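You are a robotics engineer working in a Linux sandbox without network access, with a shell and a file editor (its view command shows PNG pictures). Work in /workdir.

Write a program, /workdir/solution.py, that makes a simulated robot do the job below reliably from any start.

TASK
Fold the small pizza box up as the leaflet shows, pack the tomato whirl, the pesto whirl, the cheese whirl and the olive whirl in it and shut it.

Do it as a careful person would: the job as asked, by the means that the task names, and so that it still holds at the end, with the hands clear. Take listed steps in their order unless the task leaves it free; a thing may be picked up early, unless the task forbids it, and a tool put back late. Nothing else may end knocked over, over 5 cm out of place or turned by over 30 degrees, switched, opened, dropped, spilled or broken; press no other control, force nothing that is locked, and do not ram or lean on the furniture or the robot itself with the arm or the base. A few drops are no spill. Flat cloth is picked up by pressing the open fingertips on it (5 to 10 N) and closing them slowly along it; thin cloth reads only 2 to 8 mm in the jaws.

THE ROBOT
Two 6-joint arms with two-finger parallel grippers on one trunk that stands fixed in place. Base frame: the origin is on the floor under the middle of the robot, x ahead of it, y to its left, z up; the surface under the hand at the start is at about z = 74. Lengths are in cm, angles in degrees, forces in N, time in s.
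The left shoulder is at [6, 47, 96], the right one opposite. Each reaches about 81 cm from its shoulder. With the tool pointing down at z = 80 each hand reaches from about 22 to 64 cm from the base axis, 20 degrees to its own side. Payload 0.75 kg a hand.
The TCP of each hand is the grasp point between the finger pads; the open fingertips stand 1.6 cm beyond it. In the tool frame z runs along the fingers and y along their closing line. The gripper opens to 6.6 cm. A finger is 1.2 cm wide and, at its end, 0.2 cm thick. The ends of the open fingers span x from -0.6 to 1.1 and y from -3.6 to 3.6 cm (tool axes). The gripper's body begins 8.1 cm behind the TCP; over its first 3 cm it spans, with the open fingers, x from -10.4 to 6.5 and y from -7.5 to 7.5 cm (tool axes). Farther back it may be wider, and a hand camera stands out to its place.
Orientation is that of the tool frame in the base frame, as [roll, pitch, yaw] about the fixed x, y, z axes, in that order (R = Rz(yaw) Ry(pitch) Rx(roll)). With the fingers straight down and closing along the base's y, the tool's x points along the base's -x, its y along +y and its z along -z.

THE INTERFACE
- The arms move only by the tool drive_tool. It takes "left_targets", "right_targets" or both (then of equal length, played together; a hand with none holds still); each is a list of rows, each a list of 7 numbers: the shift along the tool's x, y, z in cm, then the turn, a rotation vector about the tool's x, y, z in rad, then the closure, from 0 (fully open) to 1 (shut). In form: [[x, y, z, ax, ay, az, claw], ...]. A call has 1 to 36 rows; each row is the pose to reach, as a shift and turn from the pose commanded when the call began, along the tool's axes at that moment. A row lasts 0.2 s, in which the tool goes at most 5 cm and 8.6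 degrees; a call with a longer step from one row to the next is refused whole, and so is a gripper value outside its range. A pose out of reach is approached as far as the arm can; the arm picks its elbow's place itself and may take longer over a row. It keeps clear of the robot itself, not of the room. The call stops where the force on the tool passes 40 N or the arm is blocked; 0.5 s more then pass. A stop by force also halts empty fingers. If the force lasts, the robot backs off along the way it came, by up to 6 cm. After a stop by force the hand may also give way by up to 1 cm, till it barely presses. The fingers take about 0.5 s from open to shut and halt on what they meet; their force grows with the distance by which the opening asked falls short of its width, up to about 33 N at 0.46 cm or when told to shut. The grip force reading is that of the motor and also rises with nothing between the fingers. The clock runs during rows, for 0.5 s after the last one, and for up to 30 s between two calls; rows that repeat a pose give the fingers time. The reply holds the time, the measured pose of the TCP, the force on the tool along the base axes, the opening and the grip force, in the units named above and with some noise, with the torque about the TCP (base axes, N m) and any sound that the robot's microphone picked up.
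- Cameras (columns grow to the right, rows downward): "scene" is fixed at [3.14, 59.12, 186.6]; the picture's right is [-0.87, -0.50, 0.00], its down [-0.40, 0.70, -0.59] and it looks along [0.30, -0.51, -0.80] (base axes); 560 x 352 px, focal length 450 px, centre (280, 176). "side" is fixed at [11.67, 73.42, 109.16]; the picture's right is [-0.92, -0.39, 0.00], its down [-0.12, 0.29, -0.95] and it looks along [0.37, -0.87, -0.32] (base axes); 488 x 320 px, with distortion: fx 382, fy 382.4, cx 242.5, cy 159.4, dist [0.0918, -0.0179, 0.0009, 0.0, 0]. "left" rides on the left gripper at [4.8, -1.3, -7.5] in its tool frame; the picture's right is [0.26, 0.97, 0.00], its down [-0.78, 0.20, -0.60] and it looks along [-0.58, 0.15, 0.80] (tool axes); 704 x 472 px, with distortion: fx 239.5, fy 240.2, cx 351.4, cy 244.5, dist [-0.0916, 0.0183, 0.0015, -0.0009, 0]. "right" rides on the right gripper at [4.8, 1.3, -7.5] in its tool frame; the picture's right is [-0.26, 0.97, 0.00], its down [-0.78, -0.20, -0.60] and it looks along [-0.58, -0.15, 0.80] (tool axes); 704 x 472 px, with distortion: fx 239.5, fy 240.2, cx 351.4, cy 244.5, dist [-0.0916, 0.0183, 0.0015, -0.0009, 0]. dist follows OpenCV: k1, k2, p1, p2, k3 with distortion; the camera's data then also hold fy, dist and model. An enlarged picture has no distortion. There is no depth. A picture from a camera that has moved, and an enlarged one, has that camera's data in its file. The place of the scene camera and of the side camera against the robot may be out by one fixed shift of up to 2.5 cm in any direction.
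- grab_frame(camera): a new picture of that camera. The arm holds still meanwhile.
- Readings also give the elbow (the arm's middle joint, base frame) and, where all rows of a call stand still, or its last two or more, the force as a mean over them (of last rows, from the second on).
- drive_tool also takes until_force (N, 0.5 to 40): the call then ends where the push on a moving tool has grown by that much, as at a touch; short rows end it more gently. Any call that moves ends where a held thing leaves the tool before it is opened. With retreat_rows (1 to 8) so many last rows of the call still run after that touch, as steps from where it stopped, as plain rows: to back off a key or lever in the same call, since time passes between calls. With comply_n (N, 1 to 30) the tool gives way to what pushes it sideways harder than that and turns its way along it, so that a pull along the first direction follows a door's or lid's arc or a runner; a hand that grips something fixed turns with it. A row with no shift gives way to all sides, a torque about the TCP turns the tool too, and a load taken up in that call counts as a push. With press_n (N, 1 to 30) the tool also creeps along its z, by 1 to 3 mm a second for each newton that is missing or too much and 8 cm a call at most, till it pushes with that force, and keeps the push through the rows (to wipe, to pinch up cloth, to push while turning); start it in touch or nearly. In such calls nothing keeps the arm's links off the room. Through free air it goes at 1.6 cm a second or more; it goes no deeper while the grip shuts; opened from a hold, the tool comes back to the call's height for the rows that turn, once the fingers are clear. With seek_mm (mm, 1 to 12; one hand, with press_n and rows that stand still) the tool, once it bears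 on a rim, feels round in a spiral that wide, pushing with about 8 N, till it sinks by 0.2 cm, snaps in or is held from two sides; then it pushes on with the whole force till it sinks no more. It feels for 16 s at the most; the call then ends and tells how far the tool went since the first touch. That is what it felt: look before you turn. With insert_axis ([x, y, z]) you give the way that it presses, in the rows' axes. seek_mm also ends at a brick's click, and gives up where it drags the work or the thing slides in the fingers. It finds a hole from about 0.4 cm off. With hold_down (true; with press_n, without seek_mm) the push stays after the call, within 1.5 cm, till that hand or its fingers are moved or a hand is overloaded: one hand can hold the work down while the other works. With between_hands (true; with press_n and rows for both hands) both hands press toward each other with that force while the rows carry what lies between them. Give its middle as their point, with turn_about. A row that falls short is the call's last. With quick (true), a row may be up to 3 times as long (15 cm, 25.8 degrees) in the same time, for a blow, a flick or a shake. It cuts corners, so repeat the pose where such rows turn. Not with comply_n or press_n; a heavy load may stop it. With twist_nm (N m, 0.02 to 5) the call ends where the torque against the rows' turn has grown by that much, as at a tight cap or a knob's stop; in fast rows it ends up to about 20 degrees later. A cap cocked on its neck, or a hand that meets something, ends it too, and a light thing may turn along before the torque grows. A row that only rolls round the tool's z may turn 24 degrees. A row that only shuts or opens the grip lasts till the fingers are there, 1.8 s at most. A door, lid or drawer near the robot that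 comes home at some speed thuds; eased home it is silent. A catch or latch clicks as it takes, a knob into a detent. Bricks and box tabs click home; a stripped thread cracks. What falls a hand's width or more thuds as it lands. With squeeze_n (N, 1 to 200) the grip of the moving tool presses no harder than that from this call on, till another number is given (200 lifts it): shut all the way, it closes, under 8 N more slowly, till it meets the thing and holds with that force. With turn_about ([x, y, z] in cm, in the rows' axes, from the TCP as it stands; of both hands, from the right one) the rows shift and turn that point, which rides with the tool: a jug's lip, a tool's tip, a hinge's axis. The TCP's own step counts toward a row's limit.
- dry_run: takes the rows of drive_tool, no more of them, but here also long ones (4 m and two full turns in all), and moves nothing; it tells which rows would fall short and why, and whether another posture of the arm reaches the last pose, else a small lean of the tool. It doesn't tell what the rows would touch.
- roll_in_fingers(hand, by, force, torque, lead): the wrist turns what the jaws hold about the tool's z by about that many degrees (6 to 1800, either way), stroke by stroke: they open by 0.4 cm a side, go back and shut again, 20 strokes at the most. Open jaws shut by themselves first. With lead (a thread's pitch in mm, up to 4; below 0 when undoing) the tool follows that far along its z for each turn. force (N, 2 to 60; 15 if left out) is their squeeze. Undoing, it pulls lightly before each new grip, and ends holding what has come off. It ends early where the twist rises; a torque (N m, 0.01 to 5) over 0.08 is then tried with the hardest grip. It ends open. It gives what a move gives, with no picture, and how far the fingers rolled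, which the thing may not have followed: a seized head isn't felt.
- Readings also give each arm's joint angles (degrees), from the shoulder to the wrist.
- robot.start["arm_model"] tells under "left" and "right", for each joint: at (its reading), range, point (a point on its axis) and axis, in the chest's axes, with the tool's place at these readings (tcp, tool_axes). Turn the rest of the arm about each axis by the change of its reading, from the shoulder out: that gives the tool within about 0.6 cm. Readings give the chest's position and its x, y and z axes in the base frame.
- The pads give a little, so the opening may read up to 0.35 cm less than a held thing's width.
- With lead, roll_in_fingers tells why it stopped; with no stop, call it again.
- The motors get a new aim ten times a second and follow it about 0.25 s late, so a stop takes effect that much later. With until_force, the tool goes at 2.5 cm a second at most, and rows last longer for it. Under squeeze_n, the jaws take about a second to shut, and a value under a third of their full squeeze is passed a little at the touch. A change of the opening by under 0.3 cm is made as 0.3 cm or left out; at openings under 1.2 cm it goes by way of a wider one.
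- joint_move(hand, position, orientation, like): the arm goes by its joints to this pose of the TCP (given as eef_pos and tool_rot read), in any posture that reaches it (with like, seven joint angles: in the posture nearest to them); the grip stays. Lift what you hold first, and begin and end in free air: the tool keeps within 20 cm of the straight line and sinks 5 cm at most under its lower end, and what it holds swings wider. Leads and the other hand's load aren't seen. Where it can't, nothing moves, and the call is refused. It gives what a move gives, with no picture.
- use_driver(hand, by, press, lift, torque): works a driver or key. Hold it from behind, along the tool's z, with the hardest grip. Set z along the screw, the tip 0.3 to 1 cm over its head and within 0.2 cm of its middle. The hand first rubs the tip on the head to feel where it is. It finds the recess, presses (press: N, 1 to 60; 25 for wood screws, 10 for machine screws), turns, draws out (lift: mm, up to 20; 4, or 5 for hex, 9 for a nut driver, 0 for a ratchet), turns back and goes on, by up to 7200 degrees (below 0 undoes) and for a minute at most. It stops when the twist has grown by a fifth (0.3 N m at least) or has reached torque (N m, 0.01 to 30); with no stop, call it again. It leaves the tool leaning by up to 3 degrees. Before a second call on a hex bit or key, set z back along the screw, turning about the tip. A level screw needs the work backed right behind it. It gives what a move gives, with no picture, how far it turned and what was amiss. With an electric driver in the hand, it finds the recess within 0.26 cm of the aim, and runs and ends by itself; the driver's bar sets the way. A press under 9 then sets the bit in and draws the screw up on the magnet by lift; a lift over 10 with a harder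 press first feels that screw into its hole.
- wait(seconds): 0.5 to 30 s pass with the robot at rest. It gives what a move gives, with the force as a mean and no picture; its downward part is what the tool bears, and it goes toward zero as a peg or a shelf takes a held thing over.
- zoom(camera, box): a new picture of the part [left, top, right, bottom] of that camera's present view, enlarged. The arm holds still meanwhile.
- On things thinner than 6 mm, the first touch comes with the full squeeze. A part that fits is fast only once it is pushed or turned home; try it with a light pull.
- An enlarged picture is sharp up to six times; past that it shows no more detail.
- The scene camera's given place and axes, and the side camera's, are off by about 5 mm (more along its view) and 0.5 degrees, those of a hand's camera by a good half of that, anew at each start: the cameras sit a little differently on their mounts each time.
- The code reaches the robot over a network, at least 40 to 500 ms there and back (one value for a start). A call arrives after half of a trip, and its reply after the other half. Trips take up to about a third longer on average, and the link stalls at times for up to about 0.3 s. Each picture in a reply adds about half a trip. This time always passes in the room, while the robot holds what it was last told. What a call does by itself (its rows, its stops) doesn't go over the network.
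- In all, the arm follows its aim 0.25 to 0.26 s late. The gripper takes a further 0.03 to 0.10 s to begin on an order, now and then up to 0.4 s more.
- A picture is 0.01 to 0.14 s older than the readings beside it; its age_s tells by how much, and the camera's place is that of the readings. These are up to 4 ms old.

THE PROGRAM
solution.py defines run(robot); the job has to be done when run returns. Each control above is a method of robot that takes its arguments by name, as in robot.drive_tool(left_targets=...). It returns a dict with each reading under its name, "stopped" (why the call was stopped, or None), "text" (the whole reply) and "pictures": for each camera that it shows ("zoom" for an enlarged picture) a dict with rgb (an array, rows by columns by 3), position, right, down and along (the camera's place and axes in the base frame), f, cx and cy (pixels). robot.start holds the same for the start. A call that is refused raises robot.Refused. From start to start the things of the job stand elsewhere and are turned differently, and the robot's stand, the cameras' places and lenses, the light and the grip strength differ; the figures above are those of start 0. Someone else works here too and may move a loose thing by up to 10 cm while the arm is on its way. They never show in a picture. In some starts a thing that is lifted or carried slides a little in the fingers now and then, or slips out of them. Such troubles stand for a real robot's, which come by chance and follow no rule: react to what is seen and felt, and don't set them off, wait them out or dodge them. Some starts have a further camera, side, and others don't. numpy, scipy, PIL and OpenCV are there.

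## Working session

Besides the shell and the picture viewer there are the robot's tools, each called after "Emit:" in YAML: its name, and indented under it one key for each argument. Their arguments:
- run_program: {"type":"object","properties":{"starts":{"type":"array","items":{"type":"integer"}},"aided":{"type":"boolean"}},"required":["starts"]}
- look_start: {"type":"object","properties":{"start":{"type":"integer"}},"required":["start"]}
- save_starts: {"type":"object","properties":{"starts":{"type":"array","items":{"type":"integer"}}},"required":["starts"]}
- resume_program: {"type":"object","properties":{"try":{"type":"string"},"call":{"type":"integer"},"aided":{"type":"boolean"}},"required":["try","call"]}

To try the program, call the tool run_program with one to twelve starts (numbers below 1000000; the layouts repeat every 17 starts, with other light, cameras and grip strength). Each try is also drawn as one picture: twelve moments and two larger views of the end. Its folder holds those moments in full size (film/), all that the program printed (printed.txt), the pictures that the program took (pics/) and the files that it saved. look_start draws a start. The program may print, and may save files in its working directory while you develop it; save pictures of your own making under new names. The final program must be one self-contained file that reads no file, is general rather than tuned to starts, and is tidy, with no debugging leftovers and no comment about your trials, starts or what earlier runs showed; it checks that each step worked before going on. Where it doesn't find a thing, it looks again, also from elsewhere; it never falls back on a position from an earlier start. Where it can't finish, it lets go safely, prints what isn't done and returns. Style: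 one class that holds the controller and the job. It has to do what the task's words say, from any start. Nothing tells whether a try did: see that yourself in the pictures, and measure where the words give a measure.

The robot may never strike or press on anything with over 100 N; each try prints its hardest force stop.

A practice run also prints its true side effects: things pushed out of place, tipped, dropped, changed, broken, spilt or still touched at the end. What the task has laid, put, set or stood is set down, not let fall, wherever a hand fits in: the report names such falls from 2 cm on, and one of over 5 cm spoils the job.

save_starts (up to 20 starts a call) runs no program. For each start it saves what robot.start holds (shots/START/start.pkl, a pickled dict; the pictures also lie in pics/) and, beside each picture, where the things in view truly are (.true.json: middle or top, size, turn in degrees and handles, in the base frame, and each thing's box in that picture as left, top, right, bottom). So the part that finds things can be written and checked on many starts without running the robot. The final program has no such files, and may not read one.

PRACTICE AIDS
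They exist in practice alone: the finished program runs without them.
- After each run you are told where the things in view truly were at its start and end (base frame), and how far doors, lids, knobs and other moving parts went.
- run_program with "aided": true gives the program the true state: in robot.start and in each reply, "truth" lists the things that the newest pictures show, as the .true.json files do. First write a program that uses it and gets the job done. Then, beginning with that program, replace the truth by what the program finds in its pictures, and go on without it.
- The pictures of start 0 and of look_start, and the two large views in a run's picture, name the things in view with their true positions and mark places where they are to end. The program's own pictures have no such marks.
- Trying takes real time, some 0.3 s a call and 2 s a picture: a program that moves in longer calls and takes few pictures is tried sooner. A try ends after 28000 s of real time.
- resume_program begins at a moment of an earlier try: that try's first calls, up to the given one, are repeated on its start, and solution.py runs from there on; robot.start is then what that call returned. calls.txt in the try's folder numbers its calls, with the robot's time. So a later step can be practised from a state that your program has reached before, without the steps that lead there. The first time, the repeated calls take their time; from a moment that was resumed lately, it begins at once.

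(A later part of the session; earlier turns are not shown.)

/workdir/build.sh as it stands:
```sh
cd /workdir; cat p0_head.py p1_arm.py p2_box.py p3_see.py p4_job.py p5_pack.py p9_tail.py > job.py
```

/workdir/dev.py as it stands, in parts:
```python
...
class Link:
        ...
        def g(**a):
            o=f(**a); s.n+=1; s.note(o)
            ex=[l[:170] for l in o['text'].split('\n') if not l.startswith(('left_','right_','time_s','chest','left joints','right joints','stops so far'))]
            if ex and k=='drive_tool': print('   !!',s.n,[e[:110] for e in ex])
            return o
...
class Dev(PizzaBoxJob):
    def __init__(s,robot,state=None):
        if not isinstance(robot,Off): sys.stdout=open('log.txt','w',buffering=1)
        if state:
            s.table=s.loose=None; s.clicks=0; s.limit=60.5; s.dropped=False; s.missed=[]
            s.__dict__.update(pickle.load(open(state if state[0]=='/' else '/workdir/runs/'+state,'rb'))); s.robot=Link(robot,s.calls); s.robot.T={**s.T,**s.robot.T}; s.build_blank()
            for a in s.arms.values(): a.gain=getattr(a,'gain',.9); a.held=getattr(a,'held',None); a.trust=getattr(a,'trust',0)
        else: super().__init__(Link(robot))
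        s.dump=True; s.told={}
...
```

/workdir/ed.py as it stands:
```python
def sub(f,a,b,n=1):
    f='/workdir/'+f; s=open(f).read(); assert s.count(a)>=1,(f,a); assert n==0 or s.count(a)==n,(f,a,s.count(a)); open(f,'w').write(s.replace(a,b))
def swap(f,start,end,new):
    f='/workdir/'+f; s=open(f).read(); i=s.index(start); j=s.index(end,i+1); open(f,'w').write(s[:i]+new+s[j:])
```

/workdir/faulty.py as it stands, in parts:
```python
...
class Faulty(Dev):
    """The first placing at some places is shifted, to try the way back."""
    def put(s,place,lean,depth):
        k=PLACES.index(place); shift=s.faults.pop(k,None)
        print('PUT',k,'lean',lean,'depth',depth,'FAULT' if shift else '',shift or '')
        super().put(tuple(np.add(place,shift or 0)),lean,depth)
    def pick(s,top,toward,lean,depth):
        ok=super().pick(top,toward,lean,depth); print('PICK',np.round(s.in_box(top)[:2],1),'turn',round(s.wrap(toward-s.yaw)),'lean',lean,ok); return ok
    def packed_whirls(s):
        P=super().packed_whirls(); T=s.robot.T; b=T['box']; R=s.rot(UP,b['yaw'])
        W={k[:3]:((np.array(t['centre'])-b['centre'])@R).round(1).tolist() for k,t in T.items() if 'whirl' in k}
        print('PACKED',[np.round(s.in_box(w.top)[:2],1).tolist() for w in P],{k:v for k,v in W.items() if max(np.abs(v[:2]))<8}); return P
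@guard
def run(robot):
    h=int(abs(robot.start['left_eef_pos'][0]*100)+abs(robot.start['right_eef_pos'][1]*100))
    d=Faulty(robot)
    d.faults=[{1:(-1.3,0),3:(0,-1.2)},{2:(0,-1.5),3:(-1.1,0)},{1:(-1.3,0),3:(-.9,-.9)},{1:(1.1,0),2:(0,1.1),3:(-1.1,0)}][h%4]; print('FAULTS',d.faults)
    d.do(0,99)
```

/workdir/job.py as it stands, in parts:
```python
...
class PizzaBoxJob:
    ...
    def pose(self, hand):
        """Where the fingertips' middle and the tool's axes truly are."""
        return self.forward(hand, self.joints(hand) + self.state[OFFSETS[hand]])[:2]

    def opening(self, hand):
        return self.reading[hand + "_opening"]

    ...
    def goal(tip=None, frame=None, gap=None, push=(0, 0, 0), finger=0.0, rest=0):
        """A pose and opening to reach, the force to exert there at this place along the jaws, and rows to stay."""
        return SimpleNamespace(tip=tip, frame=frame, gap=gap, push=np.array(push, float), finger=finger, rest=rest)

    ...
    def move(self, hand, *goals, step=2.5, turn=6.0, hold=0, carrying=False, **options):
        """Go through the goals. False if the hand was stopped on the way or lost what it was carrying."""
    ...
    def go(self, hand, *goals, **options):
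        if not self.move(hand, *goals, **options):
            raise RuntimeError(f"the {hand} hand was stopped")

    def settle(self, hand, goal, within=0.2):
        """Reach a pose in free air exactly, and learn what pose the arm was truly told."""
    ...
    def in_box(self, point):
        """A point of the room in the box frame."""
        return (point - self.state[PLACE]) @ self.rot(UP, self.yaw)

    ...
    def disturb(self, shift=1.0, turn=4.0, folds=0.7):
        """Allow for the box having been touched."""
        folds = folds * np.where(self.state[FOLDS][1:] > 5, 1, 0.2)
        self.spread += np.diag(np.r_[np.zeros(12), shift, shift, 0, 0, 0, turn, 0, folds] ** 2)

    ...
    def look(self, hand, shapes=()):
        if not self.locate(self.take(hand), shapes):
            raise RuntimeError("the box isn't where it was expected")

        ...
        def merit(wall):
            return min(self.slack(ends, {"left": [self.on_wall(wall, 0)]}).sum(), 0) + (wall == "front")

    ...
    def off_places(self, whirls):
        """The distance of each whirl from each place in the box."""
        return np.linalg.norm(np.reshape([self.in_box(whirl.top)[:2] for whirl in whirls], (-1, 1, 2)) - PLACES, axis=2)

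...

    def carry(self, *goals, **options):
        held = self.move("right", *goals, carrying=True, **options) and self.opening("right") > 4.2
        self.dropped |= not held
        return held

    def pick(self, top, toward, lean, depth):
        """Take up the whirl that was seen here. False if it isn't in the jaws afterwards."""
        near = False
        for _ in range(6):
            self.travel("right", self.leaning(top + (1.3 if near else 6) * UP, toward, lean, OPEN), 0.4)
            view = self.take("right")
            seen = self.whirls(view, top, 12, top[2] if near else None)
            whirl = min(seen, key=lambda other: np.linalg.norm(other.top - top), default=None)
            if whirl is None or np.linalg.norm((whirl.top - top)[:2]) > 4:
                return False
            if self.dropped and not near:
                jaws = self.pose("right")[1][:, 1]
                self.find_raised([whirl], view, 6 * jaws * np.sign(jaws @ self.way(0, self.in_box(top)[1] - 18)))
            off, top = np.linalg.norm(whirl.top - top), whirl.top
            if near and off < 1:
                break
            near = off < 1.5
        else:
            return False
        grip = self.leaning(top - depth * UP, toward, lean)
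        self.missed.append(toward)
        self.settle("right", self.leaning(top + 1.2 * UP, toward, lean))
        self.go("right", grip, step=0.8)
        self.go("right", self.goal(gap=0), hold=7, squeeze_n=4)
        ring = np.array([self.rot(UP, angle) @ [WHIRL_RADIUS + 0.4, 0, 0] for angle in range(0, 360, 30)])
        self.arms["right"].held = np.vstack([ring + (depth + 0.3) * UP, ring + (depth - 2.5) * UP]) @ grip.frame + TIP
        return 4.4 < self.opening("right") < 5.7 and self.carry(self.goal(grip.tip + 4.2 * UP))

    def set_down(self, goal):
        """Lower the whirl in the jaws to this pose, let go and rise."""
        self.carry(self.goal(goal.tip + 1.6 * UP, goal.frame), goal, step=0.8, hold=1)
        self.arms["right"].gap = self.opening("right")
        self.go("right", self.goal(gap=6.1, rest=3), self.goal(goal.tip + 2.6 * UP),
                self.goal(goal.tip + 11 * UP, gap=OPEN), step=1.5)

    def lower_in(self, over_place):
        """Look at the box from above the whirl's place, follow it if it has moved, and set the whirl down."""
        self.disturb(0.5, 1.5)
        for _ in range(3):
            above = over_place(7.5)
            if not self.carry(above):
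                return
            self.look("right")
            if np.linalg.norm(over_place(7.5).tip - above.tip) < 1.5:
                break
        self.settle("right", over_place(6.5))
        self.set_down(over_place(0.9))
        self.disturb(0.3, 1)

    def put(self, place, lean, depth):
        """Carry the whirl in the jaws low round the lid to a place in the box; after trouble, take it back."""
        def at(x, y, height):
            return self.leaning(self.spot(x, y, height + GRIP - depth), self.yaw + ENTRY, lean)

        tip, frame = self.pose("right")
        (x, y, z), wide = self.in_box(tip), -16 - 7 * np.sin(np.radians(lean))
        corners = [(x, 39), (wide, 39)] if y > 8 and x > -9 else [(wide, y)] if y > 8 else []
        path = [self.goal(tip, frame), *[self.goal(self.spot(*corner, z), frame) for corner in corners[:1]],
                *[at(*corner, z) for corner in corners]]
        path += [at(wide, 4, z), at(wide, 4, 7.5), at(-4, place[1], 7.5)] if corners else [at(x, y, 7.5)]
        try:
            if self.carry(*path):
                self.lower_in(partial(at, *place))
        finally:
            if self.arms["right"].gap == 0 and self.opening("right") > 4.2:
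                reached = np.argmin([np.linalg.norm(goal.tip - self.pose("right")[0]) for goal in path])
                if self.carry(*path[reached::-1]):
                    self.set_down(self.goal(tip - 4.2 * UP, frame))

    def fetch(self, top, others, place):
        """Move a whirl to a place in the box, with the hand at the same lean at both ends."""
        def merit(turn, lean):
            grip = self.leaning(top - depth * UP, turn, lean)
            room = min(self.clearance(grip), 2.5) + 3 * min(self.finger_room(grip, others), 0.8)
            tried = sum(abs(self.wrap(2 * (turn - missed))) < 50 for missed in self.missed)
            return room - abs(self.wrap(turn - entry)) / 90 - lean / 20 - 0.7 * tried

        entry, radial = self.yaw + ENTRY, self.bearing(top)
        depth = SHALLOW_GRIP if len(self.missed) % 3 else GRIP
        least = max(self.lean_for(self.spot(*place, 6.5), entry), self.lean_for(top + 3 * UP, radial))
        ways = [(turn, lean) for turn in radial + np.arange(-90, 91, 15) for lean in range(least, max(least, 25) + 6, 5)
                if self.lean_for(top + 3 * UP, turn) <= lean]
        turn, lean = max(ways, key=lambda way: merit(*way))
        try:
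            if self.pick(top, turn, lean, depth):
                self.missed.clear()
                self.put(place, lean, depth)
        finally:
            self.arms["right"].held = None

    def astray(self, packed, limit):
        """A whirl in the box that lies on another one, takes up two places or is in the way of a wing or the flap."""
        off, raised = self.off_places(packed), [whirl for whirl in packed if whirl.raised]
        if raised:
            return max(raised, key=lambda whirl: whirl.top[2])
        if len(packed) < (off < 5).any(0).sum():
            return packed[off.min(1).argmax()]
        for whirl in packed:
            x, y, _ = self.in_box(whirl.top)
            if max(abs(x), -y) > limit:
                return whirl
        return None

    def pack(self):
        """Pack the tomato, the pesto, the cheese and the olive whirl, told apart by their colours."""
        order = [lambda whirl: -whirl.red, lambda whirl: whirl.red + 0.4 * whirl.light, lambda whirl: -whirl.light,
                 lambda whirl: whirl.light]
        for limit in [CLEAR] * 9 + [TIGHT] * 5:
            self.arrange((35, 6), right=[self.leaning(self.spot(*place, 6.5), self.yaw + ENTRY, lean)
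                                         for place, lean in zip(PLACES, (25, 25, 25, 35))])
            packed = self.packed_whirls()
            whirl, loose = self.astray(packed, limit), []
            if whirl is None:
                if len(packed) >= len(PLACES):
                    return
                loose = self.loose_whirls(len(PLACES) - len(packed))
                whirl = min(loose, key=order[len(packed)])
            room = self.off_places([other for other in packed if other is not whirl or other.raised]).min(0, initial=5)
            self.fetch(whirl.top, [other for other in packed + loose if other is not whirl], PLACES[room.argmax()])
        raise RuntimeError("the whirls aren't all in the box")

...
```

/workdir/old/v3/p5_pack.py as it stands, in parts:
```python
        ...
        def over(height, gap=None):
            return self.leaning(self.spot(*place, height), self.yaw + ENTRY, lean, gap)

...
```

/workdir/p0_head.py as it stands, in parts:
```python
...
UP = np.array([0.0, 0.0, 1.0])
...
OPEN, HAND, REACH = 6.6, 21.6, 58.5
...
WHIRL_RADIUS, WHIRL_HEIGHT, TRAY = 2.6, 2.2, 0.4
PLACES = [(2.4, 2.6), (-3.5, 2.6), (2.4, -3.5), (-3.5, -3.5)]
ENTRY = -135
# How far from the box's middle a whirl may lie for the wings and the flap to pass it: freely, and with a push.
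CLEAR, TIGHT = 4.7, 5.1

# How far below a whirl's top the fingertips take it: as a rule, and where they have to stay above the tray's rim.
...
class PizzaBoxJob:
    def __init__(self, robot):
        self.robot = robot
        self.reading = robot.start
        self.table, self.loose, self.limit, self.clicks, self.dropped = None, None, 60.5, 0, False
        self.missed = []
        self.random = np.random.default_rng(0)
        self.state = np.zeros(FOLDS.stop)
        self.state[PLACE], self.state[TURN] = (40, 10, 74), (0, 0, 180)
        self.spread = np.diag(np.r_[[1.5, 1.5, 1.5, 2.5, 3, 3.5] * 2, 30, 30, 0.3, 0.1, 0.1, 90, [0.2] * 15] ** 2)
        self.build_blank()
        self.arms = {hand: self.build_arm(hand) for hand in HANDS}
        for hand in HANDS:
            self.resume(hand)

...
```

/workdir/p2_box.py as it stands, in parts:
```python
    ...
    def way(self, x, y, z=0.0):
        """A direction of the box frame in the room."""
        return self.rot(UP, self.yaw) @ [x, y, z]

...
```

View /workdir/pics/m.png

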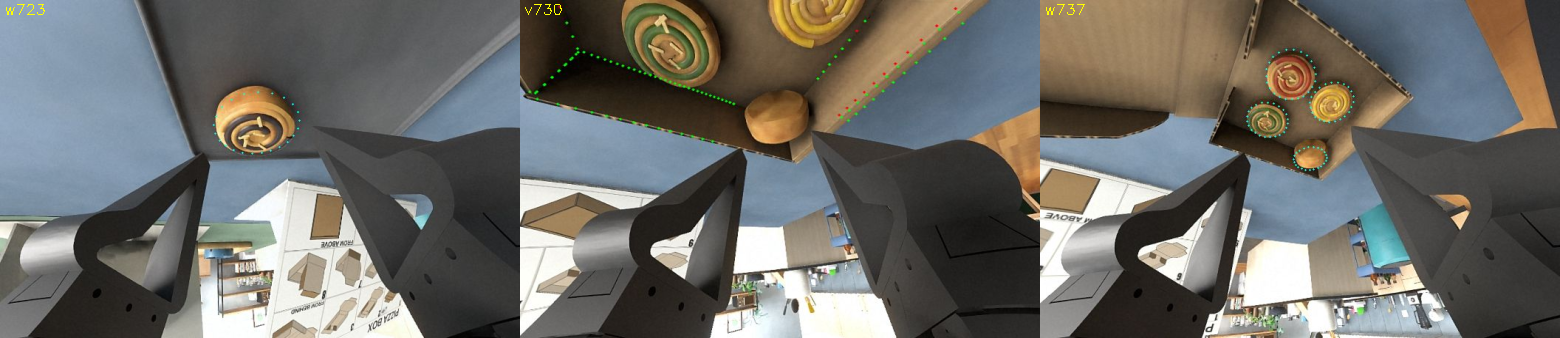

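```bash
cd /workdir && python3 - <<'E'
from ed import *
sub('p0_head.py',"PLACES = [(2.4, 2.6), (-3.5, 2.6), (2.4, -3.5), (-3.5, -3.5)]","PLACES = [(2.4, 2.6), (-3.3, 2.6), (2.4, -3.3), (-3.3, -3.3)]")
sub('p0_head.py',"CLEAR, TIGHT = 4.7, 5.1\n","CLEAR, TIGHT = 4.5, 4.9\n\n# A place is free if no whirl lies nearer to it than this.\nAPART = 4.5\n")
sub('p0_head.py',"        self.missed = []\n","        self.missed, self.filled = [], set()\n")
swap('p5_pack.py',"    def carry(self, *goals, **options):","    def pick(self",'''    def holds_whirl(self):
        return self.arms["right"].gap == 0 and self.opening("right") > 4.2

    def carry(self, *goals, **options):
        held = self.holds_whirl() and self.move("right", *goals, carrying=True, **options) and self.holds_whirl()
        self.dropped |= not held
        return held

''')
swap('p5_pack.py',"    def set_down(self, goal):","    def put(self",'''    def set_down(self, goal):
        """Lower the whirl in the jaws to this pose, let go and rise. False if it didn't get there."""
        held = self.carry(self.goal(goal.tip + 1.6 * UP, goal.frame), goal, step=0.8, hold=1)
        tip = goal.tip if held else self.pose("right")[0]
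        self.arms["right"].gap = self.opening("right")
        self.go("right", self.goal(gap=6.1, rest=3), self.goal(tip + 2.6 * UP), self.goal(tip + 11 * UP, gap=OPEN),
                step=1.5)
        self.disturb(0.3, 1)
        return held

    def lower_in(self, over_place):
        """Look at the box from above the whirl's place, follow it if it has moved, and set the whirl down."""
        self.disturb(0.5, 1.5)
        for _ in range(3):
            above = over_place(7.5)
            if not self.carry(above):
                return False
            self.look("right")
            if np.linalg.norm(over_place(7.5).tip - above.tip) < 1.5:
                break
        self.settle("right", over_place(6.5))
        return self.set_down(over_place(0.9))

''')
sub('p5_pack.py','''            if self.carry(*path):
                self.lower_in(partial(at, *place))
        finally:
            if self.arms["right"].gap == 0 and self.opening("right") > 4.2:
''','''            if self.carry(*path) and self.lower_in(partial(at, *place)):
                self.filled.add(place)
        finally:
            if self.holds_whirl():
''')
sub('p5_pack.py','''        turn, lean = max(ways, key=lambda way: merit(*way))
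''','''        turn, lean = max(ways, key=lambda way: merit(*way))
        self.filled.discard(place)
''')
swap('p5_pack.py',"    def astray(self, packed, limit):","    def pack(self):",'''    def astray(self, packed, strict):
        """A whirl in the box that lies on another one, takes up two places, is in the lid's way or has fallen in."""
        off, raised = self.off_places(packed), [whirl for whirl in packed if whirl.raised]
        if raised:
            return max(raised, key=lambda whirl: whirl.top[2])
        if len(packed) < (off < APART).any(0).sum():
            return packed[off.min(1).argmax()]
        for whirl, nearest in zip(packed, off.argmin(1)):
            x, y, _ = self.in_box(whirl.top)
            if max(abs(x), -y) > (CLEAR if strict else TIGHT) or (strict and PLACES[nearest] not in self.filled):
                return whirl
        return None

''')
sub('p5_pack.py',"for limit in [CLEAR] * 9 + [TIGHT] * 5:","for turn in range(14):")
sub('p5_pack.py',"self.astray(packed, limit), []","self.astray(packed, strict=turn < 9), []")
sub('p5_pack.py','''            room = self.off_places([other for other in packed if other is not whirl or other.raised]).min(0, initial=5)
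''','''            staying = [other for other in packed if other is not whirl or other.raised]
            room = self.off_places(staying).min(0, initial=APART)
''')
sub('dev.py',"s.missed=[]\n","s.missed=[]; s.filled=set()\n")
E
sh build.sh; awk 'length>120' job.py; grep -n "def move" -A48 p1_arm.py; grep -n "def settle" -A14 p1_arm.py;  grep -n "def resume" -A12 p1_arm.py; grep -n "def recover" -A16 p1_arm.py
```

```text
148:    def move(self, hand, *goals, step=2.5, turn=6.0, hold=0, carrying=False, **options):
149-        """Go through the goals. False if the hand was stopped on the way or lost what it was carrying."""
150-        arm = self.arms[hand]
151-        queue = self.steps(hand, self.plan(hand, goals, step, turn, hold))
152-        while queue:
153-            chunk, (origin, axes) = queue[:36], arm.sent
154-            rows = [np.r_[(tcp - origin) @ axes, np.radians(self.rotvec(axes.T @ frame)),
155-                          np.clip(1 - row.gap / OPEN, 0, 1)].tolist() for tcp, frame, row in chunk]
156-            self.reading = self.robot.drive_tool(**{hand + "_targets": rows}, **options)
157-            stopped = self.reading["stopped"]
158-            self.clicks += self.reading["text"].count("click")
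159-            number = re.search(r"row (\d+)", stopped or "")
160-            done = min(int(number.group(1)), len(chunk)) if number else len(chunk)
161-            (tcp, frame, row), queue = chunk[done - 1], queue[done:]
162-            arm.sent, arm.aim, arm.sense, arm.load, arm.gap = (tcp, frame), row.aim, row.sense, row.load, row.gap
163-            if stopped:
164-                self.recover(hand)
165-                if carrying or "left the tool" not in stopped:
166-                    return False
167-                queue = self.steps(hand, [row] + [entry[2] for entry in queue])
168-        return "out of reach" not in self.reading["text"]
169-
170-    def go(self, hand, *goals, **options):
171-        if not self.move(hand, *goals, **options):
172-            raise RuntimeError(f"the {hand} hand was stopped")
173-
174-    def settle(self, hand, goal, within=0.2):
175-        """Reach a pose in free air exactly, and learn what pose the arm was truly told."""
176-        arm, goals = self.arms[hand], []
177-        change = self.posture(hand, goal)[0] - arm.aim
178-        start, count = self.pose(hand)[0], int(abs(change[5]) / 60)
179-        for part in np.arange(1, count + 1) / (count + 1):
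180-            midway = self.forward(hand, arm.aim + part * change + self.state[OFFSETS[hand]])[1]
181-            goals.append(self.goal(start + part * (goal.tip - start), midway))
182-        for _ in range(3):
183-            self.go(hand, *goals, self.goal(goal.tip, goal.frame, goal.gap), turn=8)
184-            goals = []
185-            (aimed, aimed_frame), (now, now_frame) = (self.forward(hand, q)[:2] for q in (arm.aim, self.joints(hand)))
186-            miss, arm.aim = np.linalg.norm(now - aimed), self.joints(hand)
187-            if miss > 3:
188-                raise RuntimeError(f"the {hand} hand is held back")
189-            tcp, sent = arm.sent
190-            turned = self.rot(self.rotvec(now_frame @ aimed_frame.T), arm.gain) @ sent
191-            arm.sent = tcp + (sent - turned) @ TIP + arm.gain * (now - aimed), turned
192-            arm.gain = max(0.7 * arm.gain, 0.4)
193-            if miss < within:
194-                break
195-
196-    def travel(self, hand, goal, within=0.6):
174:    def settle(self, hand, goal, within=0.2):
175-        """Reach a pose in free air exactly, and learn what pose the arm was truly told."""
176-        arm, goals = self.arms[hand], []
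177-        change = self.posture(hand, goal)[0] - arm.aim
178-        start, count = self.pose(hand)[0], int(abs(change[5]) / 60)
179-        for part in np.arange(1, count + 1) / (count + 1):
180-            midway = self.forward(hand, arm.aim + part * change + self.state[OFFSETS[hand]])[1]
181-            goals.append(self.goal(start + part * (goal.tip - start), midway))
182-        for _ in range(3):
183-            self.go(hand, *goals, self.goal(goal.tip, goal.frame, goal.gap), turn=8)
184-            goals = []
185-            (aimed, aimed_frame), (now, now_frame) = (self.forward(hand, q)[:2] for q in (arm.aim, self.joints(hand)))
186-            miss, arm.aim = np.linalg.norm(now - aimed), self.joints(hand)
187-            if miss > 3:
188-                raise RuntimeError(f"the {hand} hand is held back")
88:    def resume(self, hand):
89-        """Take up an arm that has been told to stay where it is."""
90-        arm = self.arms[hand]
91-        arm.aim, arm.sense, arm.load, arm.gain = self.joints(hand), np.zeros(6), np.zeros(6), 0.8
92-        tip, frame = self.forward(hand, arm.aim + 0.75 * self.lead(hand, arm.aim))[:2]
93-        arm.sent = tip - frame @ TIP, frame
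94-
95-    def recover(self, hand):
96-        """A stop of one hand leaves both told to stay where they are: give the other its push again."""
97-        other = HANDS[hand == "left"]
98-        push = self.arms[other].load[:3]
99-        self.resume(hand)
100-        self.resume(other)
95:    def recover(self, hand):
96-        """A stop of one hand leaves both told to stay where they are: give the other its push again."""
97-        other = HANDS[hand == "left"]
98-        push = self.arms[other].load[:3]
99-        self.resume(hand)
100-        self.resume(other)
101-        if push.any():
102-            self.move(other, self.goal(push=push))
103-
104-    def plan(self, hand, goals, step, turn, hold):
105-        """Rows of joint angles, with the lead that the soft and sticky joints need to get there."""
106-        arm = self.arms[hand]
107-        offsets = self.state[OFFSETS[hand]]
108-        joints, sense, load, gap = arm.aim, arm.sense, arm.load, arm.gap
109-        tip, frame = self.forward(hand, joints + offsets)[:2]
110-        rows, before = [], joints + self.lead(hand, joints, load)
111-        for goal in goals:
```

```bash
cd /workdir && python3 - <<'E'
from ed import *
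sub('p5_pack.py','self.arms["right"].gap == 0 and self.opening("right") > 4.2','self.arms["right"].gap < 1 and self.opening("right") > 4.2')
swap('faulty.py',"    def put(s,place","    def pick(",'''    def put(s,place,lean,depth):
        k=PLACES.index(place); s.fault=s.faults.pop(k,None)
        print('PUT',k,'lean',lean,'depth',depth,'FAULT' if s.fault else '',s.fault or '')
        super().put(place,lean,depth); s.fault=None
    def lower_in(s,over):
        if isinstance(s.fault,tuple):
            def shifted(h): g=over(h); return s.goal(g.tip+s.way(*s.fault),g.frame)
            return super().lower_in(shifted)
        return super().lower_in(over)
    def look(s,hand,shapes=()):
        super().look(hand,shapes)
        if getattr(s,'fault',None)=='drop':
            s.fault=None; s.go('right',s.goal(gap=OPEN),hold=4); s.go('right',s.goal(gap=0),hold=4)
''')
sub('faulty.py',"[{1:(-1.3,0),3:(0,-1.2)},{2:(0,-1.5),3:(-1.1,0)},{1:(-1.3,0),3:(-.9,-.9)},{1:(1.1,0),2:(0,1.1),3:(-1.1,0)}]","[{1:(-1.7,0),3:'drop'},{0:'drop',3:(-1.4,0)},{1:'drop',3:(-1.1,-1.1)},{1:(-1.7,0),2:'drop'}]")
E
grep -n "def way" -A4 p2_box.py p1_arm.py p0_head.py; grep -n "def goal" -A5 p1_arm.py; sh build.sh; cp faulty.py solution.py; python3 -c "import solution"
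```

```text
p2_box.py:69:    def way(self, x, y, z=0.0):
p2_box.py-70-        """A direction of the box frame in the room."""
p2_box.py-71-        return self.rot(UP, self.yaw) @ [x, y, z]
p2_box.py-72-
p2_box.py-73-    def spot(self, x, y, z=0.0):
78:    def goal(tip=None, frame=None, gap=None, push=(0, 0, 0), finger=0.0, rest=0):
79-        """A pose and opening to reach, the force to exert there at this place along the jaws, and rows to stay."""
80-        return SimpleNamespace(tip=tip, frame=frame, gap=gap, push=np.array(push, float), finger=finger, rest=rest)
81-
82-    def lead(self, hand, joints, wrench=np.zeros(6)):
83-        """How far the soft joints must be told ahead to bear the hand and exert this force and torque."""
```

Emit:
run_program:
  starts: [272,281,282,283,284,285,286,287,288,289,290,291]
  aided: true

```text
start 272: the program ran to its end; ended at 1904 s after 943 calls; force stops 3, the hardest at 40 N; side effects: wj whirl1 was dropped, not set down; pesto whirl was let fall 5 cm into its place; picture: runs/114_start272/film.png
truly, at the start (base frame, cm): small pizza box middle [33.2, 11.5, 74.1], turned -151.0 degrees; tomato whirl middle [46.4, -33.0, 75.5], turned -70.0 degrees; small pizza box inside top [33.3, 11.3, 74.3], turned -151.0 degrees; pesto whirl middle [49.4, -41.1, 75.5], turned 0.0 degrees; cheese whirl middle [54.5, -30.1, 75.5], turned 70.0 degrees; olive whirl middle [57.4, -38.1, 75.5], turned 140.0 degrees; small pizza box back wall middle [38.7, 1.7, 74.1], turned to -0.0 degrees (shut 90.0, open 0.0); small pizza box right back ear middle [29.3, -3.5, 74.1], turned to 0.0 degrees (shut 90.0, open 0.0); small pizza box right side middle [23.8, 6.3, 74.1], turned to -0.0 degrees (shut 90.0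, open 0.0); small pizza box left back ear middle [48.0, 7.0, 74.1], turned to 0.0 degrees (shut 90.0, open 0.0); small pizza box lid middle [43.9, -7.6, 74.1], turned to 0.0 degrees (shut 90.0, open 0.0); small pizza box left side middle [42.5, 16.7, 74.1], turned to -0.0 degrees (shut 90.0, open 0.0); small pizza box right lid wing middle [35.6, -12.7, 74.1], turned to 0.0 degrees (shut 90.0, open 0.0); small pizza box left lid wing middle [52.5, -3.2, 74.1], turned to 0.0 degrees (shut 90.0, open 0.0); small pizza box front wall middle [27.7, 21.3, 74.1], turned to -0.0 degrees (shut 90.0, open 0.0); small pizza box right front ear middle [18.3, 16.1, 74.1], turned to -0.0 degrees (shut 90.0, open 0.0)
truly, at the end (base frame, cm): small pizza box middle [34.9, 6.7, 74.1], turned 180.0 degrees; tomato whirl middle [32.5, 4.3, 75.4], turned -74.0 degrees; small pizza box inside top [34.9, 6.6, 74.3], turned 180.0 degrees; pesto whirl middle [38.6, 4.2, 75.4], turned -6.0 degrees; cheese whirl middle [32.8, 10.6, 75.4], turned 66.0 degrees; olive whirl middle [39.5, 10.7, 75.4], turned 135.0 degrees; small pizza box wall top middle [34.9, 15.1, 79.3], turned to 85.8 degrees (shut 90.0, open 0.0); small pizza box front wall middle [34.9, 15.4, 76.7], turned to 89.5 degrees (shut 90.0, open 0.0); small pizza box right front ear middle [29.7, 15.1, 76.7], turned to 89.6 degrees (shut 90.0, open 0.0); small pizza box inner wall middle [34.9, 14.7, 76.8], turned to 93.4 degrees (shut 90.0, open 0.0); small pizza box lid flap middle [34.9, 14.3, 76.7], turned to 85.7 degrees (shut 90.0, open 0.0); small pizza box left front ear middle [40.2, 15.0, 76.7], turned to 89.6 degrees (shut 90.0, open 0.0); small baking tray middle [51.9, -35.6, 74.5], turned -70.0 degrees; small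 pizza box back wall middle [34.8, -2.0, 76.7], turned to 87.7 degrees (shut 90.0, open 0.0); small pizza box right back ear middle [29.5, -1.6, 76.7], turned to 89.9 degrees (shut 90.0, open 0.0); small pizza box left back ear middle [40.2, -1.6, 76.7], turned to 89.9 degrees (shut 90.0, open 0.0)
truly, parts that move: small pizza box back wall turns from 90 (shut) to 0 (open) degrees: -0 at the start, -0.4 to 90.6 on the way, 87.7 at the end; small pizza box right back ear turns from 90 (shut) to 0 (open) degrees: 0 at the start, -6.9 to 171.3 on the way, 89.9 at the end; small pizza box right side turns from 90 (shut) to 0 (open) degrees: -0 at the start, -0 to 138.4 on the way, 89.6 at the end; small pizza box left back ear turns from 90 (shut) to 0 (open) degrees: 0 at the start, -14.1 to 172 on the way, 89.9 at the end; small pizza box lid turns from 90 (shut) to 0 (open) degrees: 0 at the start, -1.2 to 94 on the way, 94 at the end; small pizza box left side turns from 90 (shut) to 0 (open) degrees: -0 at the start, -0 to 143.7 on the way, 89.6 at the end; small pizza box right lid wing turns from 90 (shut) to 0 (open) degrees: 0 at the start, 0 to 172 on the way, 91.2 at the end; small pizza box left lid wing turns from 90 (shut) to 0 (open) degrees: 0 at the start, 0 to 169.2 on the way, 89.4 at the end

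start 281: the program ran to its end; ended at 1777 s after 879 calls; force stops 2, the hardest at 40 N; side effects: wj whirl2 was dropped, not set down; cheese whirl was let fall 6 cm into its place; picture: runs/114_start281/film.png
truly, at the start (base frame, cm): small pizza box middle [44.3, 6.6, 74.1], turned -179.0 degrees; tomato whirl middle [32.5, -37.8, 75.5], turned -96.0 degrees; small pizza box inside top [44.3, 6.4, 74.3], turned -179.0 degrees; pesto whirl middle [31.6, -46.3, 75.5], turned -26.0 degrees; cheese whirl middle [41.1, -38.7, 75.5], turned 44.0 degrees; olive whirl middle [40.2, -47.2, 75.5], turned 114.0 degrees; small pizza box right side middle [33.5, 6.4, 74.1], turned to -0.0 degrees (shut 90.0, open 0.0); small pizza box right back ear middle [33.8, -4.8, 74.1], turned to 0.0 degrees (shut 90.0, open 0.0); small baking tray middle [36.3, -42.5, 74.5], turned -96.0 degrees; small pizza box back wall middle [44.5, -4.6, 74.1], turned to -0.0 degrees (shut 90.0, open 0.0); small pizza box right front ear middle [33.3, 17.6, 74.1], turned to -0.0 degrees (shut 90.0, open 0.0); small pizza box right lid wing middle [35.0, -15.9, 74.1], turned to 0.0 degrees (shut 90.0, open 0.0); small pizza box front wall middle [44.0, 17.8, 74.1], turned to -0.0 degrees (shut 90.0, open 0.0); small pizza box lid middle [44.7, -15.3, 74.1], turned to 0.0 degrees (shut 90.0, open 0.0); small pizza box left side middle [55.0, 6.8, 74.1], turned to -0.0 degrees (shut 90.0, open 0.0); small pizza box left back ear middle [55.2, -4.4, 74.1], turned to 0.0 degrees (shut 90.0, open 0.0)
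truly, at the end (base frame, cm): small pizza box middle [36.2, 6.3, 74.1], turned 179.0 degrees; tomato whirl middle [33.6, 3.8, 75.4], turned -97.0 degrees; small pizza box inside top [36.2, 6.1, 74.3], turned 179.0 degrees; pesto whirl middle [39.9, 3.6, 75.4], turned -4.0 degrees; cheese whirl middle [34.1, 9.7, 75.4], turned -20.0 degrees; olive whirl middle [40.9, 10.6, 75.4], turned 113.0 degrees; small pizza box wall top middle [36.3, 14.6, 79.3], turned to 84.9 degrees (shut 90.0, open 0.0); small baking tray middle [36.3, -42.4, 74.5], turned -96.0 degrees; small pizza box front wall middle [36.3, 14.9, 76.7], turned to 89.5 degrees (shut 90.0, open 0.0); small pizza box inner wall middle [36.3, 14.2, 76.8], turned to 94.2 degrees (shut 90.0, open 0.0); small pizza box left front ear middle [41.6, 14.5, 76.7], turned to 89.6 degrees (shut 90.0, open 0.0); small pizza box lid flap middle [36.3, 13.8, 76.5], turned to 85.9 degrees (shut 90.0, open 0.0); small pizza box back wall middle [36.0, -2.5, 76.7], turned to 88.3 degrees (shut 90.0, open 0.0); small pizza box right back ear middle [30.7, -1.9, 76.7], turned to 90.6 degrees (shut 90.0, open 0.0); small pizza box lid middle [36.2, 5.6, 78.9], turned to 94.0 degrees (shut 90.0, open 0.0); small pizza box left back ear middle [41.4, -2.1, 76.7], turned to 90.6 degrees (shut 90.0, open 0.0)
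truly, parts that move: small pizza box right side turns from 90 (shut) to 0 (open) degrees: -0 at the start, -0 to 138 on the way, 89.6 at the end; small pizza box right back ear turns from 90 (shut) to 0 (open) degrees: 0 at the start, -8 to 172 on the way, 90.6 at the end; small pizza box back wall turns from 90 (shut) to 0 (open) degrees: -0 at the start, -0.8 to 90.6 on the way, 88.3 at the end; small pizza box right front ear turns from 90 (shut) to 0 (open) degrees: -0 at the start, -8 to 150.5 on the way, 89.6 at the end; small pizza box right lid wing turns from 90 (shut) to 0 (open) degrees: 0 at the start, 0 to 172 on the way, 89.5 at the end; small pizza box front wall turns from 90 (shut) to 0 (open) degrees: -0 at the start, -0.1 to 90.5 on the way, 89.5 at the end; small pizza box lid turns from 90 (shut) to 0 (open) degrees: 0 at the start, -2 to 94 on the way, 94 at the end; small pizza box left side turns from 90 (shut) to 0 (open) degrees: -0 at the start, -0 to 142 on the way, 89.6 at the end

start 282: the program ran to its end; ended at 1703 s after 862 calls; force stops 0; side effects: wj whirl3 was dropped, not set down; olive whirl was let fall 5 cm into its place; picture: runs/114_start282/film.png
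truly, at the start (base frame, cm): small pizza box middle [35.1, 14.5, 74.1], turned -177.0 degrees; tomato whirl middle [45.2, -30.1, 75.5], turned -96.0 degrees; small pizza box inside top [35.2, 14.4, 74.3], turned -177.0 degrees; pesto whirl middle [44.3, -38.6, 75.5], turned -26.0 degrees; cheese whirl middle [53.8, -31.0, 75.5], turned 44.0 degrees; olive whirl middle [52.9, -39.5, 75.5], turned 114.0 degrees; small baking tray middle [49.1, -34.8, 74.5], turned -96.0 degrees; small pizza box lid flap middle [36.9, -17.6, 74.1], turned to 0.0 degrees (shut 90.0, open 0.0); small pizza box right back ear middle [25.1, 2.8, 74.1], turned to 0.0 degrees (shut 90.0, open 0.0); small pizza box back wall middle [35.7, 3.3, 74.1], turned to -0.0 degrees (shut 90.0, open 0.0); small pizza box right lid wing middle [26.7, -8.2, 74.1], turned to 0.0 degrees (shut 90.0, open 0.0); small pizza box lid middle [36.3, -7.4, 74.1], turned to 0.0 degrees (shut 90.0, open 0.0); small pizza box right side middle [24.4, 13.9, 74.1], turned to -0.0 degrees (shut 90.0, open 0.0); small pizza box left back ear middle [46.4, 3.9, 74.1], turned to 0.0 degrees (shut 90.0, open 0.0); small pizza box left lid wing middle [46.0, -7.2, 74.1], turned to 0.0 degrees (shut 90.0, open 0.0); small pizza box left side middle [45.8, 15.1, 74.1], turned to -0.0 degrees (shut 90.0, open 0.0)
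truly, at the end (base frame, cm): small pizza box middle [35.4, 7.4, 74.1], turned -178.0 degrees; tomato whirl middle [33.0, 4.8, 75.4], turned -86.0 degrees; small pizza box inside top [35.4, 7.2, 74.3], turned -178.0 degrees; pesto whirl middle [39.5, 5.2, 75.4], turned -16.0 degrees; cheese whirl middle [33.5, 10.7, 75.4], turned 41.0 degrees; olive whirl middle [38.6, 10.7, 75.4], turned 121.0 degrees; small pizza box wall top middle [35.1, 15.7, 79.3], turned to 85.4 degrees (shut 90.0, open 0.0); small pizza box front wall middle [35.1, 16.0, 76.7], turned to 89.5 degrees (shut 90.0, open 0.0); small pizza box inner wall middle [35.1, 15.3, 76.8], turned to 93.7 degrees (shut 90.0, open 0.0); small pizza box right front ear middle [29.9, 15.5, 76.7], turned to 89.6 degrees (shut 90.0, open 0.0); small pizza box left front ear middle [40.4, 15.9, 76.7], turned to 89.6 degrees (shut 90.0, open 0.0); small pizza box lid flap middle [35.2, 14.9, 76.5], turned to 85.9 degrees (shut 90.0, open 0.0); small baking tray middle [49.1, -34.8, 74.5], turned -96.0 degrees; small pizza box lid middle [35.4, 6.7, 78.9], turned to 94.0 degrees (shut 90.0, open 0.0); small pizza box back wall middle [35.7, -1.4, 76.7], turned to 88.3 degrees (shut 90.0, open 0.0); small pizza box right back ear middle [30.4, -1.1, 76.7], turned to 90.3 degrees (shut 90.0, open 0.0)
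truly, parts that move: small pizza box lid flap turns from 90 (shut) to 0 (open) degrees: 0 at the start, 0 to 123.7 on the way, 85.9 at the end; small pizza box right back ear turns from 90 (shut) to 0 (open) degrees: 0 at the start, -8.8 to 172 on the way, 90.3 at the end; small pizza box back wall turns from 90 (shut) to 0 (open) degrees: -0 at the start, -0.5 to 90.7 on the way, 88.3 at the end; small pizza box right lid wing turns from 90 (shut) to 0 (open) degrees: 0 at the start, 0 to 172 on the way, 89.7 at the end; small pizza box lid turns from 90 (shut) to 0 (open) degrees: 0 at the start, -1.3 to 94 on the way, 94 at the end; small pizza box right side turns from 90 (shut) to 0 (open) degrees: -0 at the start, -0 to 139.3 on the way, 89.6 at the end; small pizza box left back ear turns from 90 (shut) to 0 (open) degrees: 0 at the start, -9.7 to 172 on the way, 90.3 at the end; small pizza box left lid wing turns from 90 (shut) to 0 (open) degrees: 0 at the start, 0 to 172 on the way, 92.7 at the end

start 283: the program ran to its end; ended at 1464 s after 751 calls; force stops 1, the hardest at 42 N; side effects: tomato whirl was let fall 5 cm into its place; picture: runs/114_start283/film.png
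truly, at the start (base frame, cm): small pizza box middle [49.6, 9.8, 74.1], turned 175.0 degrees; tomato whirl middle [29.5, -34.1, 75.5], turned -92.0 degrees; small pizza box inside top [49.5, 9.6, 74.3], turned 175.0 degrees; pesto whirl middle [29.2, -42.7, 75.5], turned -22.0 degrees; cheese whirl middle [38.1, -34.4, 75.5], turned 48.0 degrees; olive whirl middle [37.8, -43.0, 75.5], turned 118.0 degrees; small pizza box right back ear middle [38.0, -0.5, 74.1], turned to 0.0 degrees (shut 90.0, open 0.0); small pizza box right lid wing middle [38.0, -11.6, 74.1], turned to 0.0 degrees (shut 90.0, open 0.0); small pizza box right side middle [38.9, 10.7, 74.1], turned to -0.0 degrees (shut 90.0, open 0.0); small pizza box back wall middle [48.6, -1.4, 74.1], turned to -0.0 degrees (shut 90.0, open 0.0); small pizza box lid middle [47.7, -12.1, 74.1], turned to 0.0 degrees (shut 90.0, open 0.0); small baking tray middle [33.7, -38.5, 74.5], turned -92.0 degrees; small pizza box right front ear middle [39.8, 21.9, 74.1], turned to -0.0 degrees (shut 90.0, open 0.0); small pizza box left back ear middle [59.3, -2.3, 74.1], turned to 0.0 degrees (shut 90.0, open 0.0); small pizza box lid flap middle [46.9, -22.3, 74.1], turned to 0.0 degrees (shut 90.0, open 0.0); small pizza box left lid wing middle [57.3, -13.2, 74.1], turned to 0.0 degrees (shut 90.0, open 0.0)
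truly, at the end (base frame, cm): small pizza box middle [35.2, 5.5, 74.1], turned -180.0 degrees; tomato whirl middle [32.9, 3.0, 75.4], turned -50.0 degrees; small pizza box inside top [35.2, 5.4, 74.3], turned -180.0 degrees; pesto whirl middle [39.0, 3.0, 75.4], turned -19.0 degrees; cheese whirl middle [33.0, 8.9, 75.4], turned 72.0 degrees; olive whirl middle [40.0, 8.7, 75.4], turned 112.0 degrees; small baking tray middle [33.7, -38.6, 74.5], turned -92.0 degrees; small pizza box wall top middle [35.1, 13.9, 79.3], turned to 84.5 degrees (shut 90.0, open 0.0); small pizza box front wall middle [35.1, 14.2, 76.7], turned to 89.5 degrees (shut 90.0, open 0.0); small pizza box inner wall middle [35.1, 13.5, 76.8], turned to 94.7 degrees (shut 90.0, open 0.0); small pizza box right front ear middle [29.9, 13.8, 76.7], turned to 89.6 degrees (shut 90.0, open 0.0); small pizza box left front ear middle [40.4, 13.9, 76.7], turned to 89.6 degrees (shut 90.0, open 0.0); small pizza box lid flap middle [35.2, 13.0, 76.6], turned to 85.6 degrees (shut 90.0, open 0.0); small pizza box back wall middle [35.3, -3.2, 76.7], turned to 87.9 degrees (shut 90.0, open 0.0); small pizza box right back ear middle [29.9, -2.8, 76.7], turned to 89.7 degrees (shut 90.0, open 0.0); small pizza box left back ear middle [40.6, -2.8, 76.7], turned to 89.7 degrees (shut 90.0, open 0.0)
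truly, parts that move: small pizza box right back ear turns from 90 (shut) to 0 (open) degrees: 0 at the start, -3.9 to 172 on the way, 89.7 at the end; small pizza box right lid wing turns from 90 (shut) to 0 (open) degrees: 0 at the start, 0 to 172 on the way, 89 at the end; small pizza box right side turns from 90 (shut) to 0 (open) degrees: -0 at the start, -0 to 136.8 on the way, 89.6 at the end; small pizza box back wall turns from 90 (shut) to 0 (open) degrees: -0 at the start, -0.3 to 90.6 on the way, 87.9 at the end; small pizza box lid turns from 90 (shut) to 0 (open) degrees: 0 at the start, -1.1 to 94.2 on the way, 94.2 at the end; small pizza box right front ear turns from 90 (shut) to 0 (open) degrees: -0 at the start, -4 to 149.4 on the way, 89.6 at the end; small pizza box left back ear turns from 90 (shut) to 0 (open) degrees: 0 at the start, -17.9 to 172 on the way, 89.7 at the end; small pizza box lid flap turns from 90 (shut) to 0 (open) degrees: 0 at the start, 0 to 124 on the way, 85.6 at the end

start 284: the program ran to its end; ended at 1488 s after 800 calls; force stops 1, the hardest at 40 N; side effects: wj whirl1 was dropped, not set down; pesto whirl was let fall 6 cm into its place; picture: runs/114_start284/film.png
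truly, at the start (base frame, cm): small pizza box middle [49.4, 20.4, 74.1], turned 172.0 degrees; tomato whirl middle [40.5, -30.3, 75.5], turned -88.0 degrees; small pizza box inside top [49.4, 20.2, 74.3], turned 172.0 degrees; pesto whirl middle [40.7, -38.9, 75.5], turned -18.0 degrees; cheese whirl middle [49.1, -30.0, 75.5], turned 52.0 degrees; olive whirl middle [49.3, -38.6, 75.5], turned 122.0 degrees; small baking tray middle [44.9, -34.4, 74.5], turned -88.0 degrees; small pizza box right lid wing middle [36.6, -0.2, 74.1], turned to 0.0 degrees (shut 90.0, open 0.0); small pizza box right back ear middle [37.2, 10.9, 74.1], turned to 0.0 degrees (shut 90.0, open 0.0); small pizza box lid middle [46.2, -1.3, 74.1], turned to 0.0 degrees (shut 90.0, open 0.0); small pizza box back wall middle [47.8, 9.2, 74.1], turned to -0.0 degrees (shut 90.0, open 0.0); small pizza box right side middle [38.8, 21.9, 74.1], turned to -0.0 degrees (shut 90.0, open 0.0); small pizza box lid flap middle [44.7, -11.5, 74.1], turned to 0.0 degrees (shut 90.0, open 0.0); small pizza box left lid wing middle [55.7, -3.1, 74.1], turned to 0.0 degrees (shut 90.0, open 0.0); small pizza box left back ear middle [58.4, 7.7, 74.1], turned to 0.0 degrees (shut 90.0, open 0.0); small pizza box left side middle [60.0, 18.8, 74.1], turned to -0.0 degrees (shut 90.0, open 0.0)
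truly, at the end (base frame, cm): small pizza box middle [37.7, 8.3, 74.1], turned -177.0 degrees; tomato whirl middle [35.5, 5.5, 75.4], turned -42.0 degrees; small pizza box inside top [37.7, 8.1, 74.3], turned -177.0 degrees; pesto whirl middle [41.5, 6.0, 75.4], turned -26.0 degrees; cheese whirl middle [36.0, 11.6, 75.4], turned 61.0 degrees; olive whirl middle [42.4, 13.1, 75.4], turned 127.0 degrees; small pizza box wall top middle [37.2, 16.6, 79.3], turned to 82.8 degrees (shut 90.0, open 0.0); small pizza box front wall middle [37.2, 16.9, 76.7], turned to 89.5 degrees (shut 90.0, open 0.0); small baking tray middle [44.7, -34.4, 74.5], turned -89.0 degrees; small pizza box right front ear middle [32.0, 16.3, 76.7], turned to 89.6 degrees (shut 90.0, open 0.0); small pizza box inner wall middle [37.3, 16.2, 76.8], turned to 96.4 degrees (shut 90.0, open 0.0); small pizza box lid flap middle [37.3, 15.8, 76.5], turned to 86.6 degrees (shut 90.0, open 0.0); small pizza box left front ear middle [42.5, 16.9, 76.7], turned to 89.6 degrees (shut 90.0, open 0.0); small pizza box lid middle [37.7, 7.7, 78.9], turned to 93.4 degrees (shut 90.0, open 0.0); small pizza box right side middle [29.5, 7.8, 76.7], turned to 89.6 degrees (shut 90.0, open 0.0); small pizza box right lid wing middle [30.0, 7.5, 76.9], turned to 89.0 degrees (shut 90.0, open 0.0)
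truly, parts that move: small pizza box right lid wing turns from 90 (shut) to 0 (open) degrees: 0 at the start, 0 to 170.6 on the way, 89 at the end; small pizza box right back ear turns from 90 (shut) to 0 (open) degrees: 0 at the start, -10.3 to 172 on the way, 90.7 at the end; small pizza box lid turns from 90 (shut) to 0 (open) degrees: 0 at the start, -0.9 to 93.4 on the way, 93.4 at the end; small pizza box back wall turns from 90 (shut) to 0 (open) degrees: -0 at the start, -0.6 to 90.6 on the way, 88.9 at the end; small pizza box right side turns from 90 (shut) to 0 (open) degrees: -0 at the start, -0 to 140 on the way, 89.6 at the end; small pizza box lid flap turns from 90 (shut) to 0 (open) degrees: 0 at the start, 0 to 124.2 on the way, 86.6 at the end; small pizza box left lid wing turns from 90 (shut) to 0 (open) degrees: 0 at the start, 0 to 172 on the way, 89.8 at the end; small pizza box left back ear turns from 90 (shut) to 0 (open) degrees: 0 at the start, -16.5 to 172 on the way, 90.7 at the end

start 285: the program ran to its end; ended at 1626 s after 892 calls; force stops 3, the hardest at 42 N; side effects: wj whirl2 was dropped, not set down; cheese whirl was let fall 6 cm into its place; picture: runs/114_start285/film.png
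truly, at the start (base frame, cm): small pizza box middle [33.2, 10.9, 74.1], turned -160.0 degrees; tomato whirl middle [32.8, -33.2, 75.5], turned -116.0 degrees; small pizza box inside top [33.2, 10.8, 74.3], turned -160.0 degrees; pesto whirl middle [28.9, -40.9, 75.5], turned -46.0 degrees; cheese whirl middle [40.5, -37.0, 75.5], turned 24.0 degrees; olive whirl middle [36.6, -44.7, 75.5], turned 94.0 degrees; small pizza box right back ear middle [26.9, -3.2, 74.1], turned to 0.0 degrees (shut 90.0, open 0.0); small pizza box right lid wing middle [31.5, -13.3, 74.1], turned to 0.0 degrees (shut 90.0, open 0.0); small pizza box back wall middle [37.0, 0.4, 74.1], turned to -0.0 degrees (shut 90.0, open 0.0); small pizza box right side middle [23.1, 7.3, 74.1], turned to 0.0 degrees (shut 90.0, open 0.0); small pizza box lid middle [40.6, -9.7, 74.1], turned to 0.0 degrees (shut 90.0, open 0.0); small baking tray middle [34.7, -38.9, 74.5], turned -116.0 degrees; small pizza box left back ear middle [47.0, 4.0, 74.1], turned to 0.0 degrees (shut 90.0, open 0.0); small pizza box left lid wing middle [49.8, -6.8, 74.1], turned to 0.0 degrees (shut 90.0, open 0.0); small pizza box lid flap middle [44.0, -19.3, 74.1], turned to 0.0 degrees (shut 90.0, open 0.0); small pizza box left side middle [43.3, 14.5, 74.1], turned to -0.0 degrees (shut 90.0, open 0.0)
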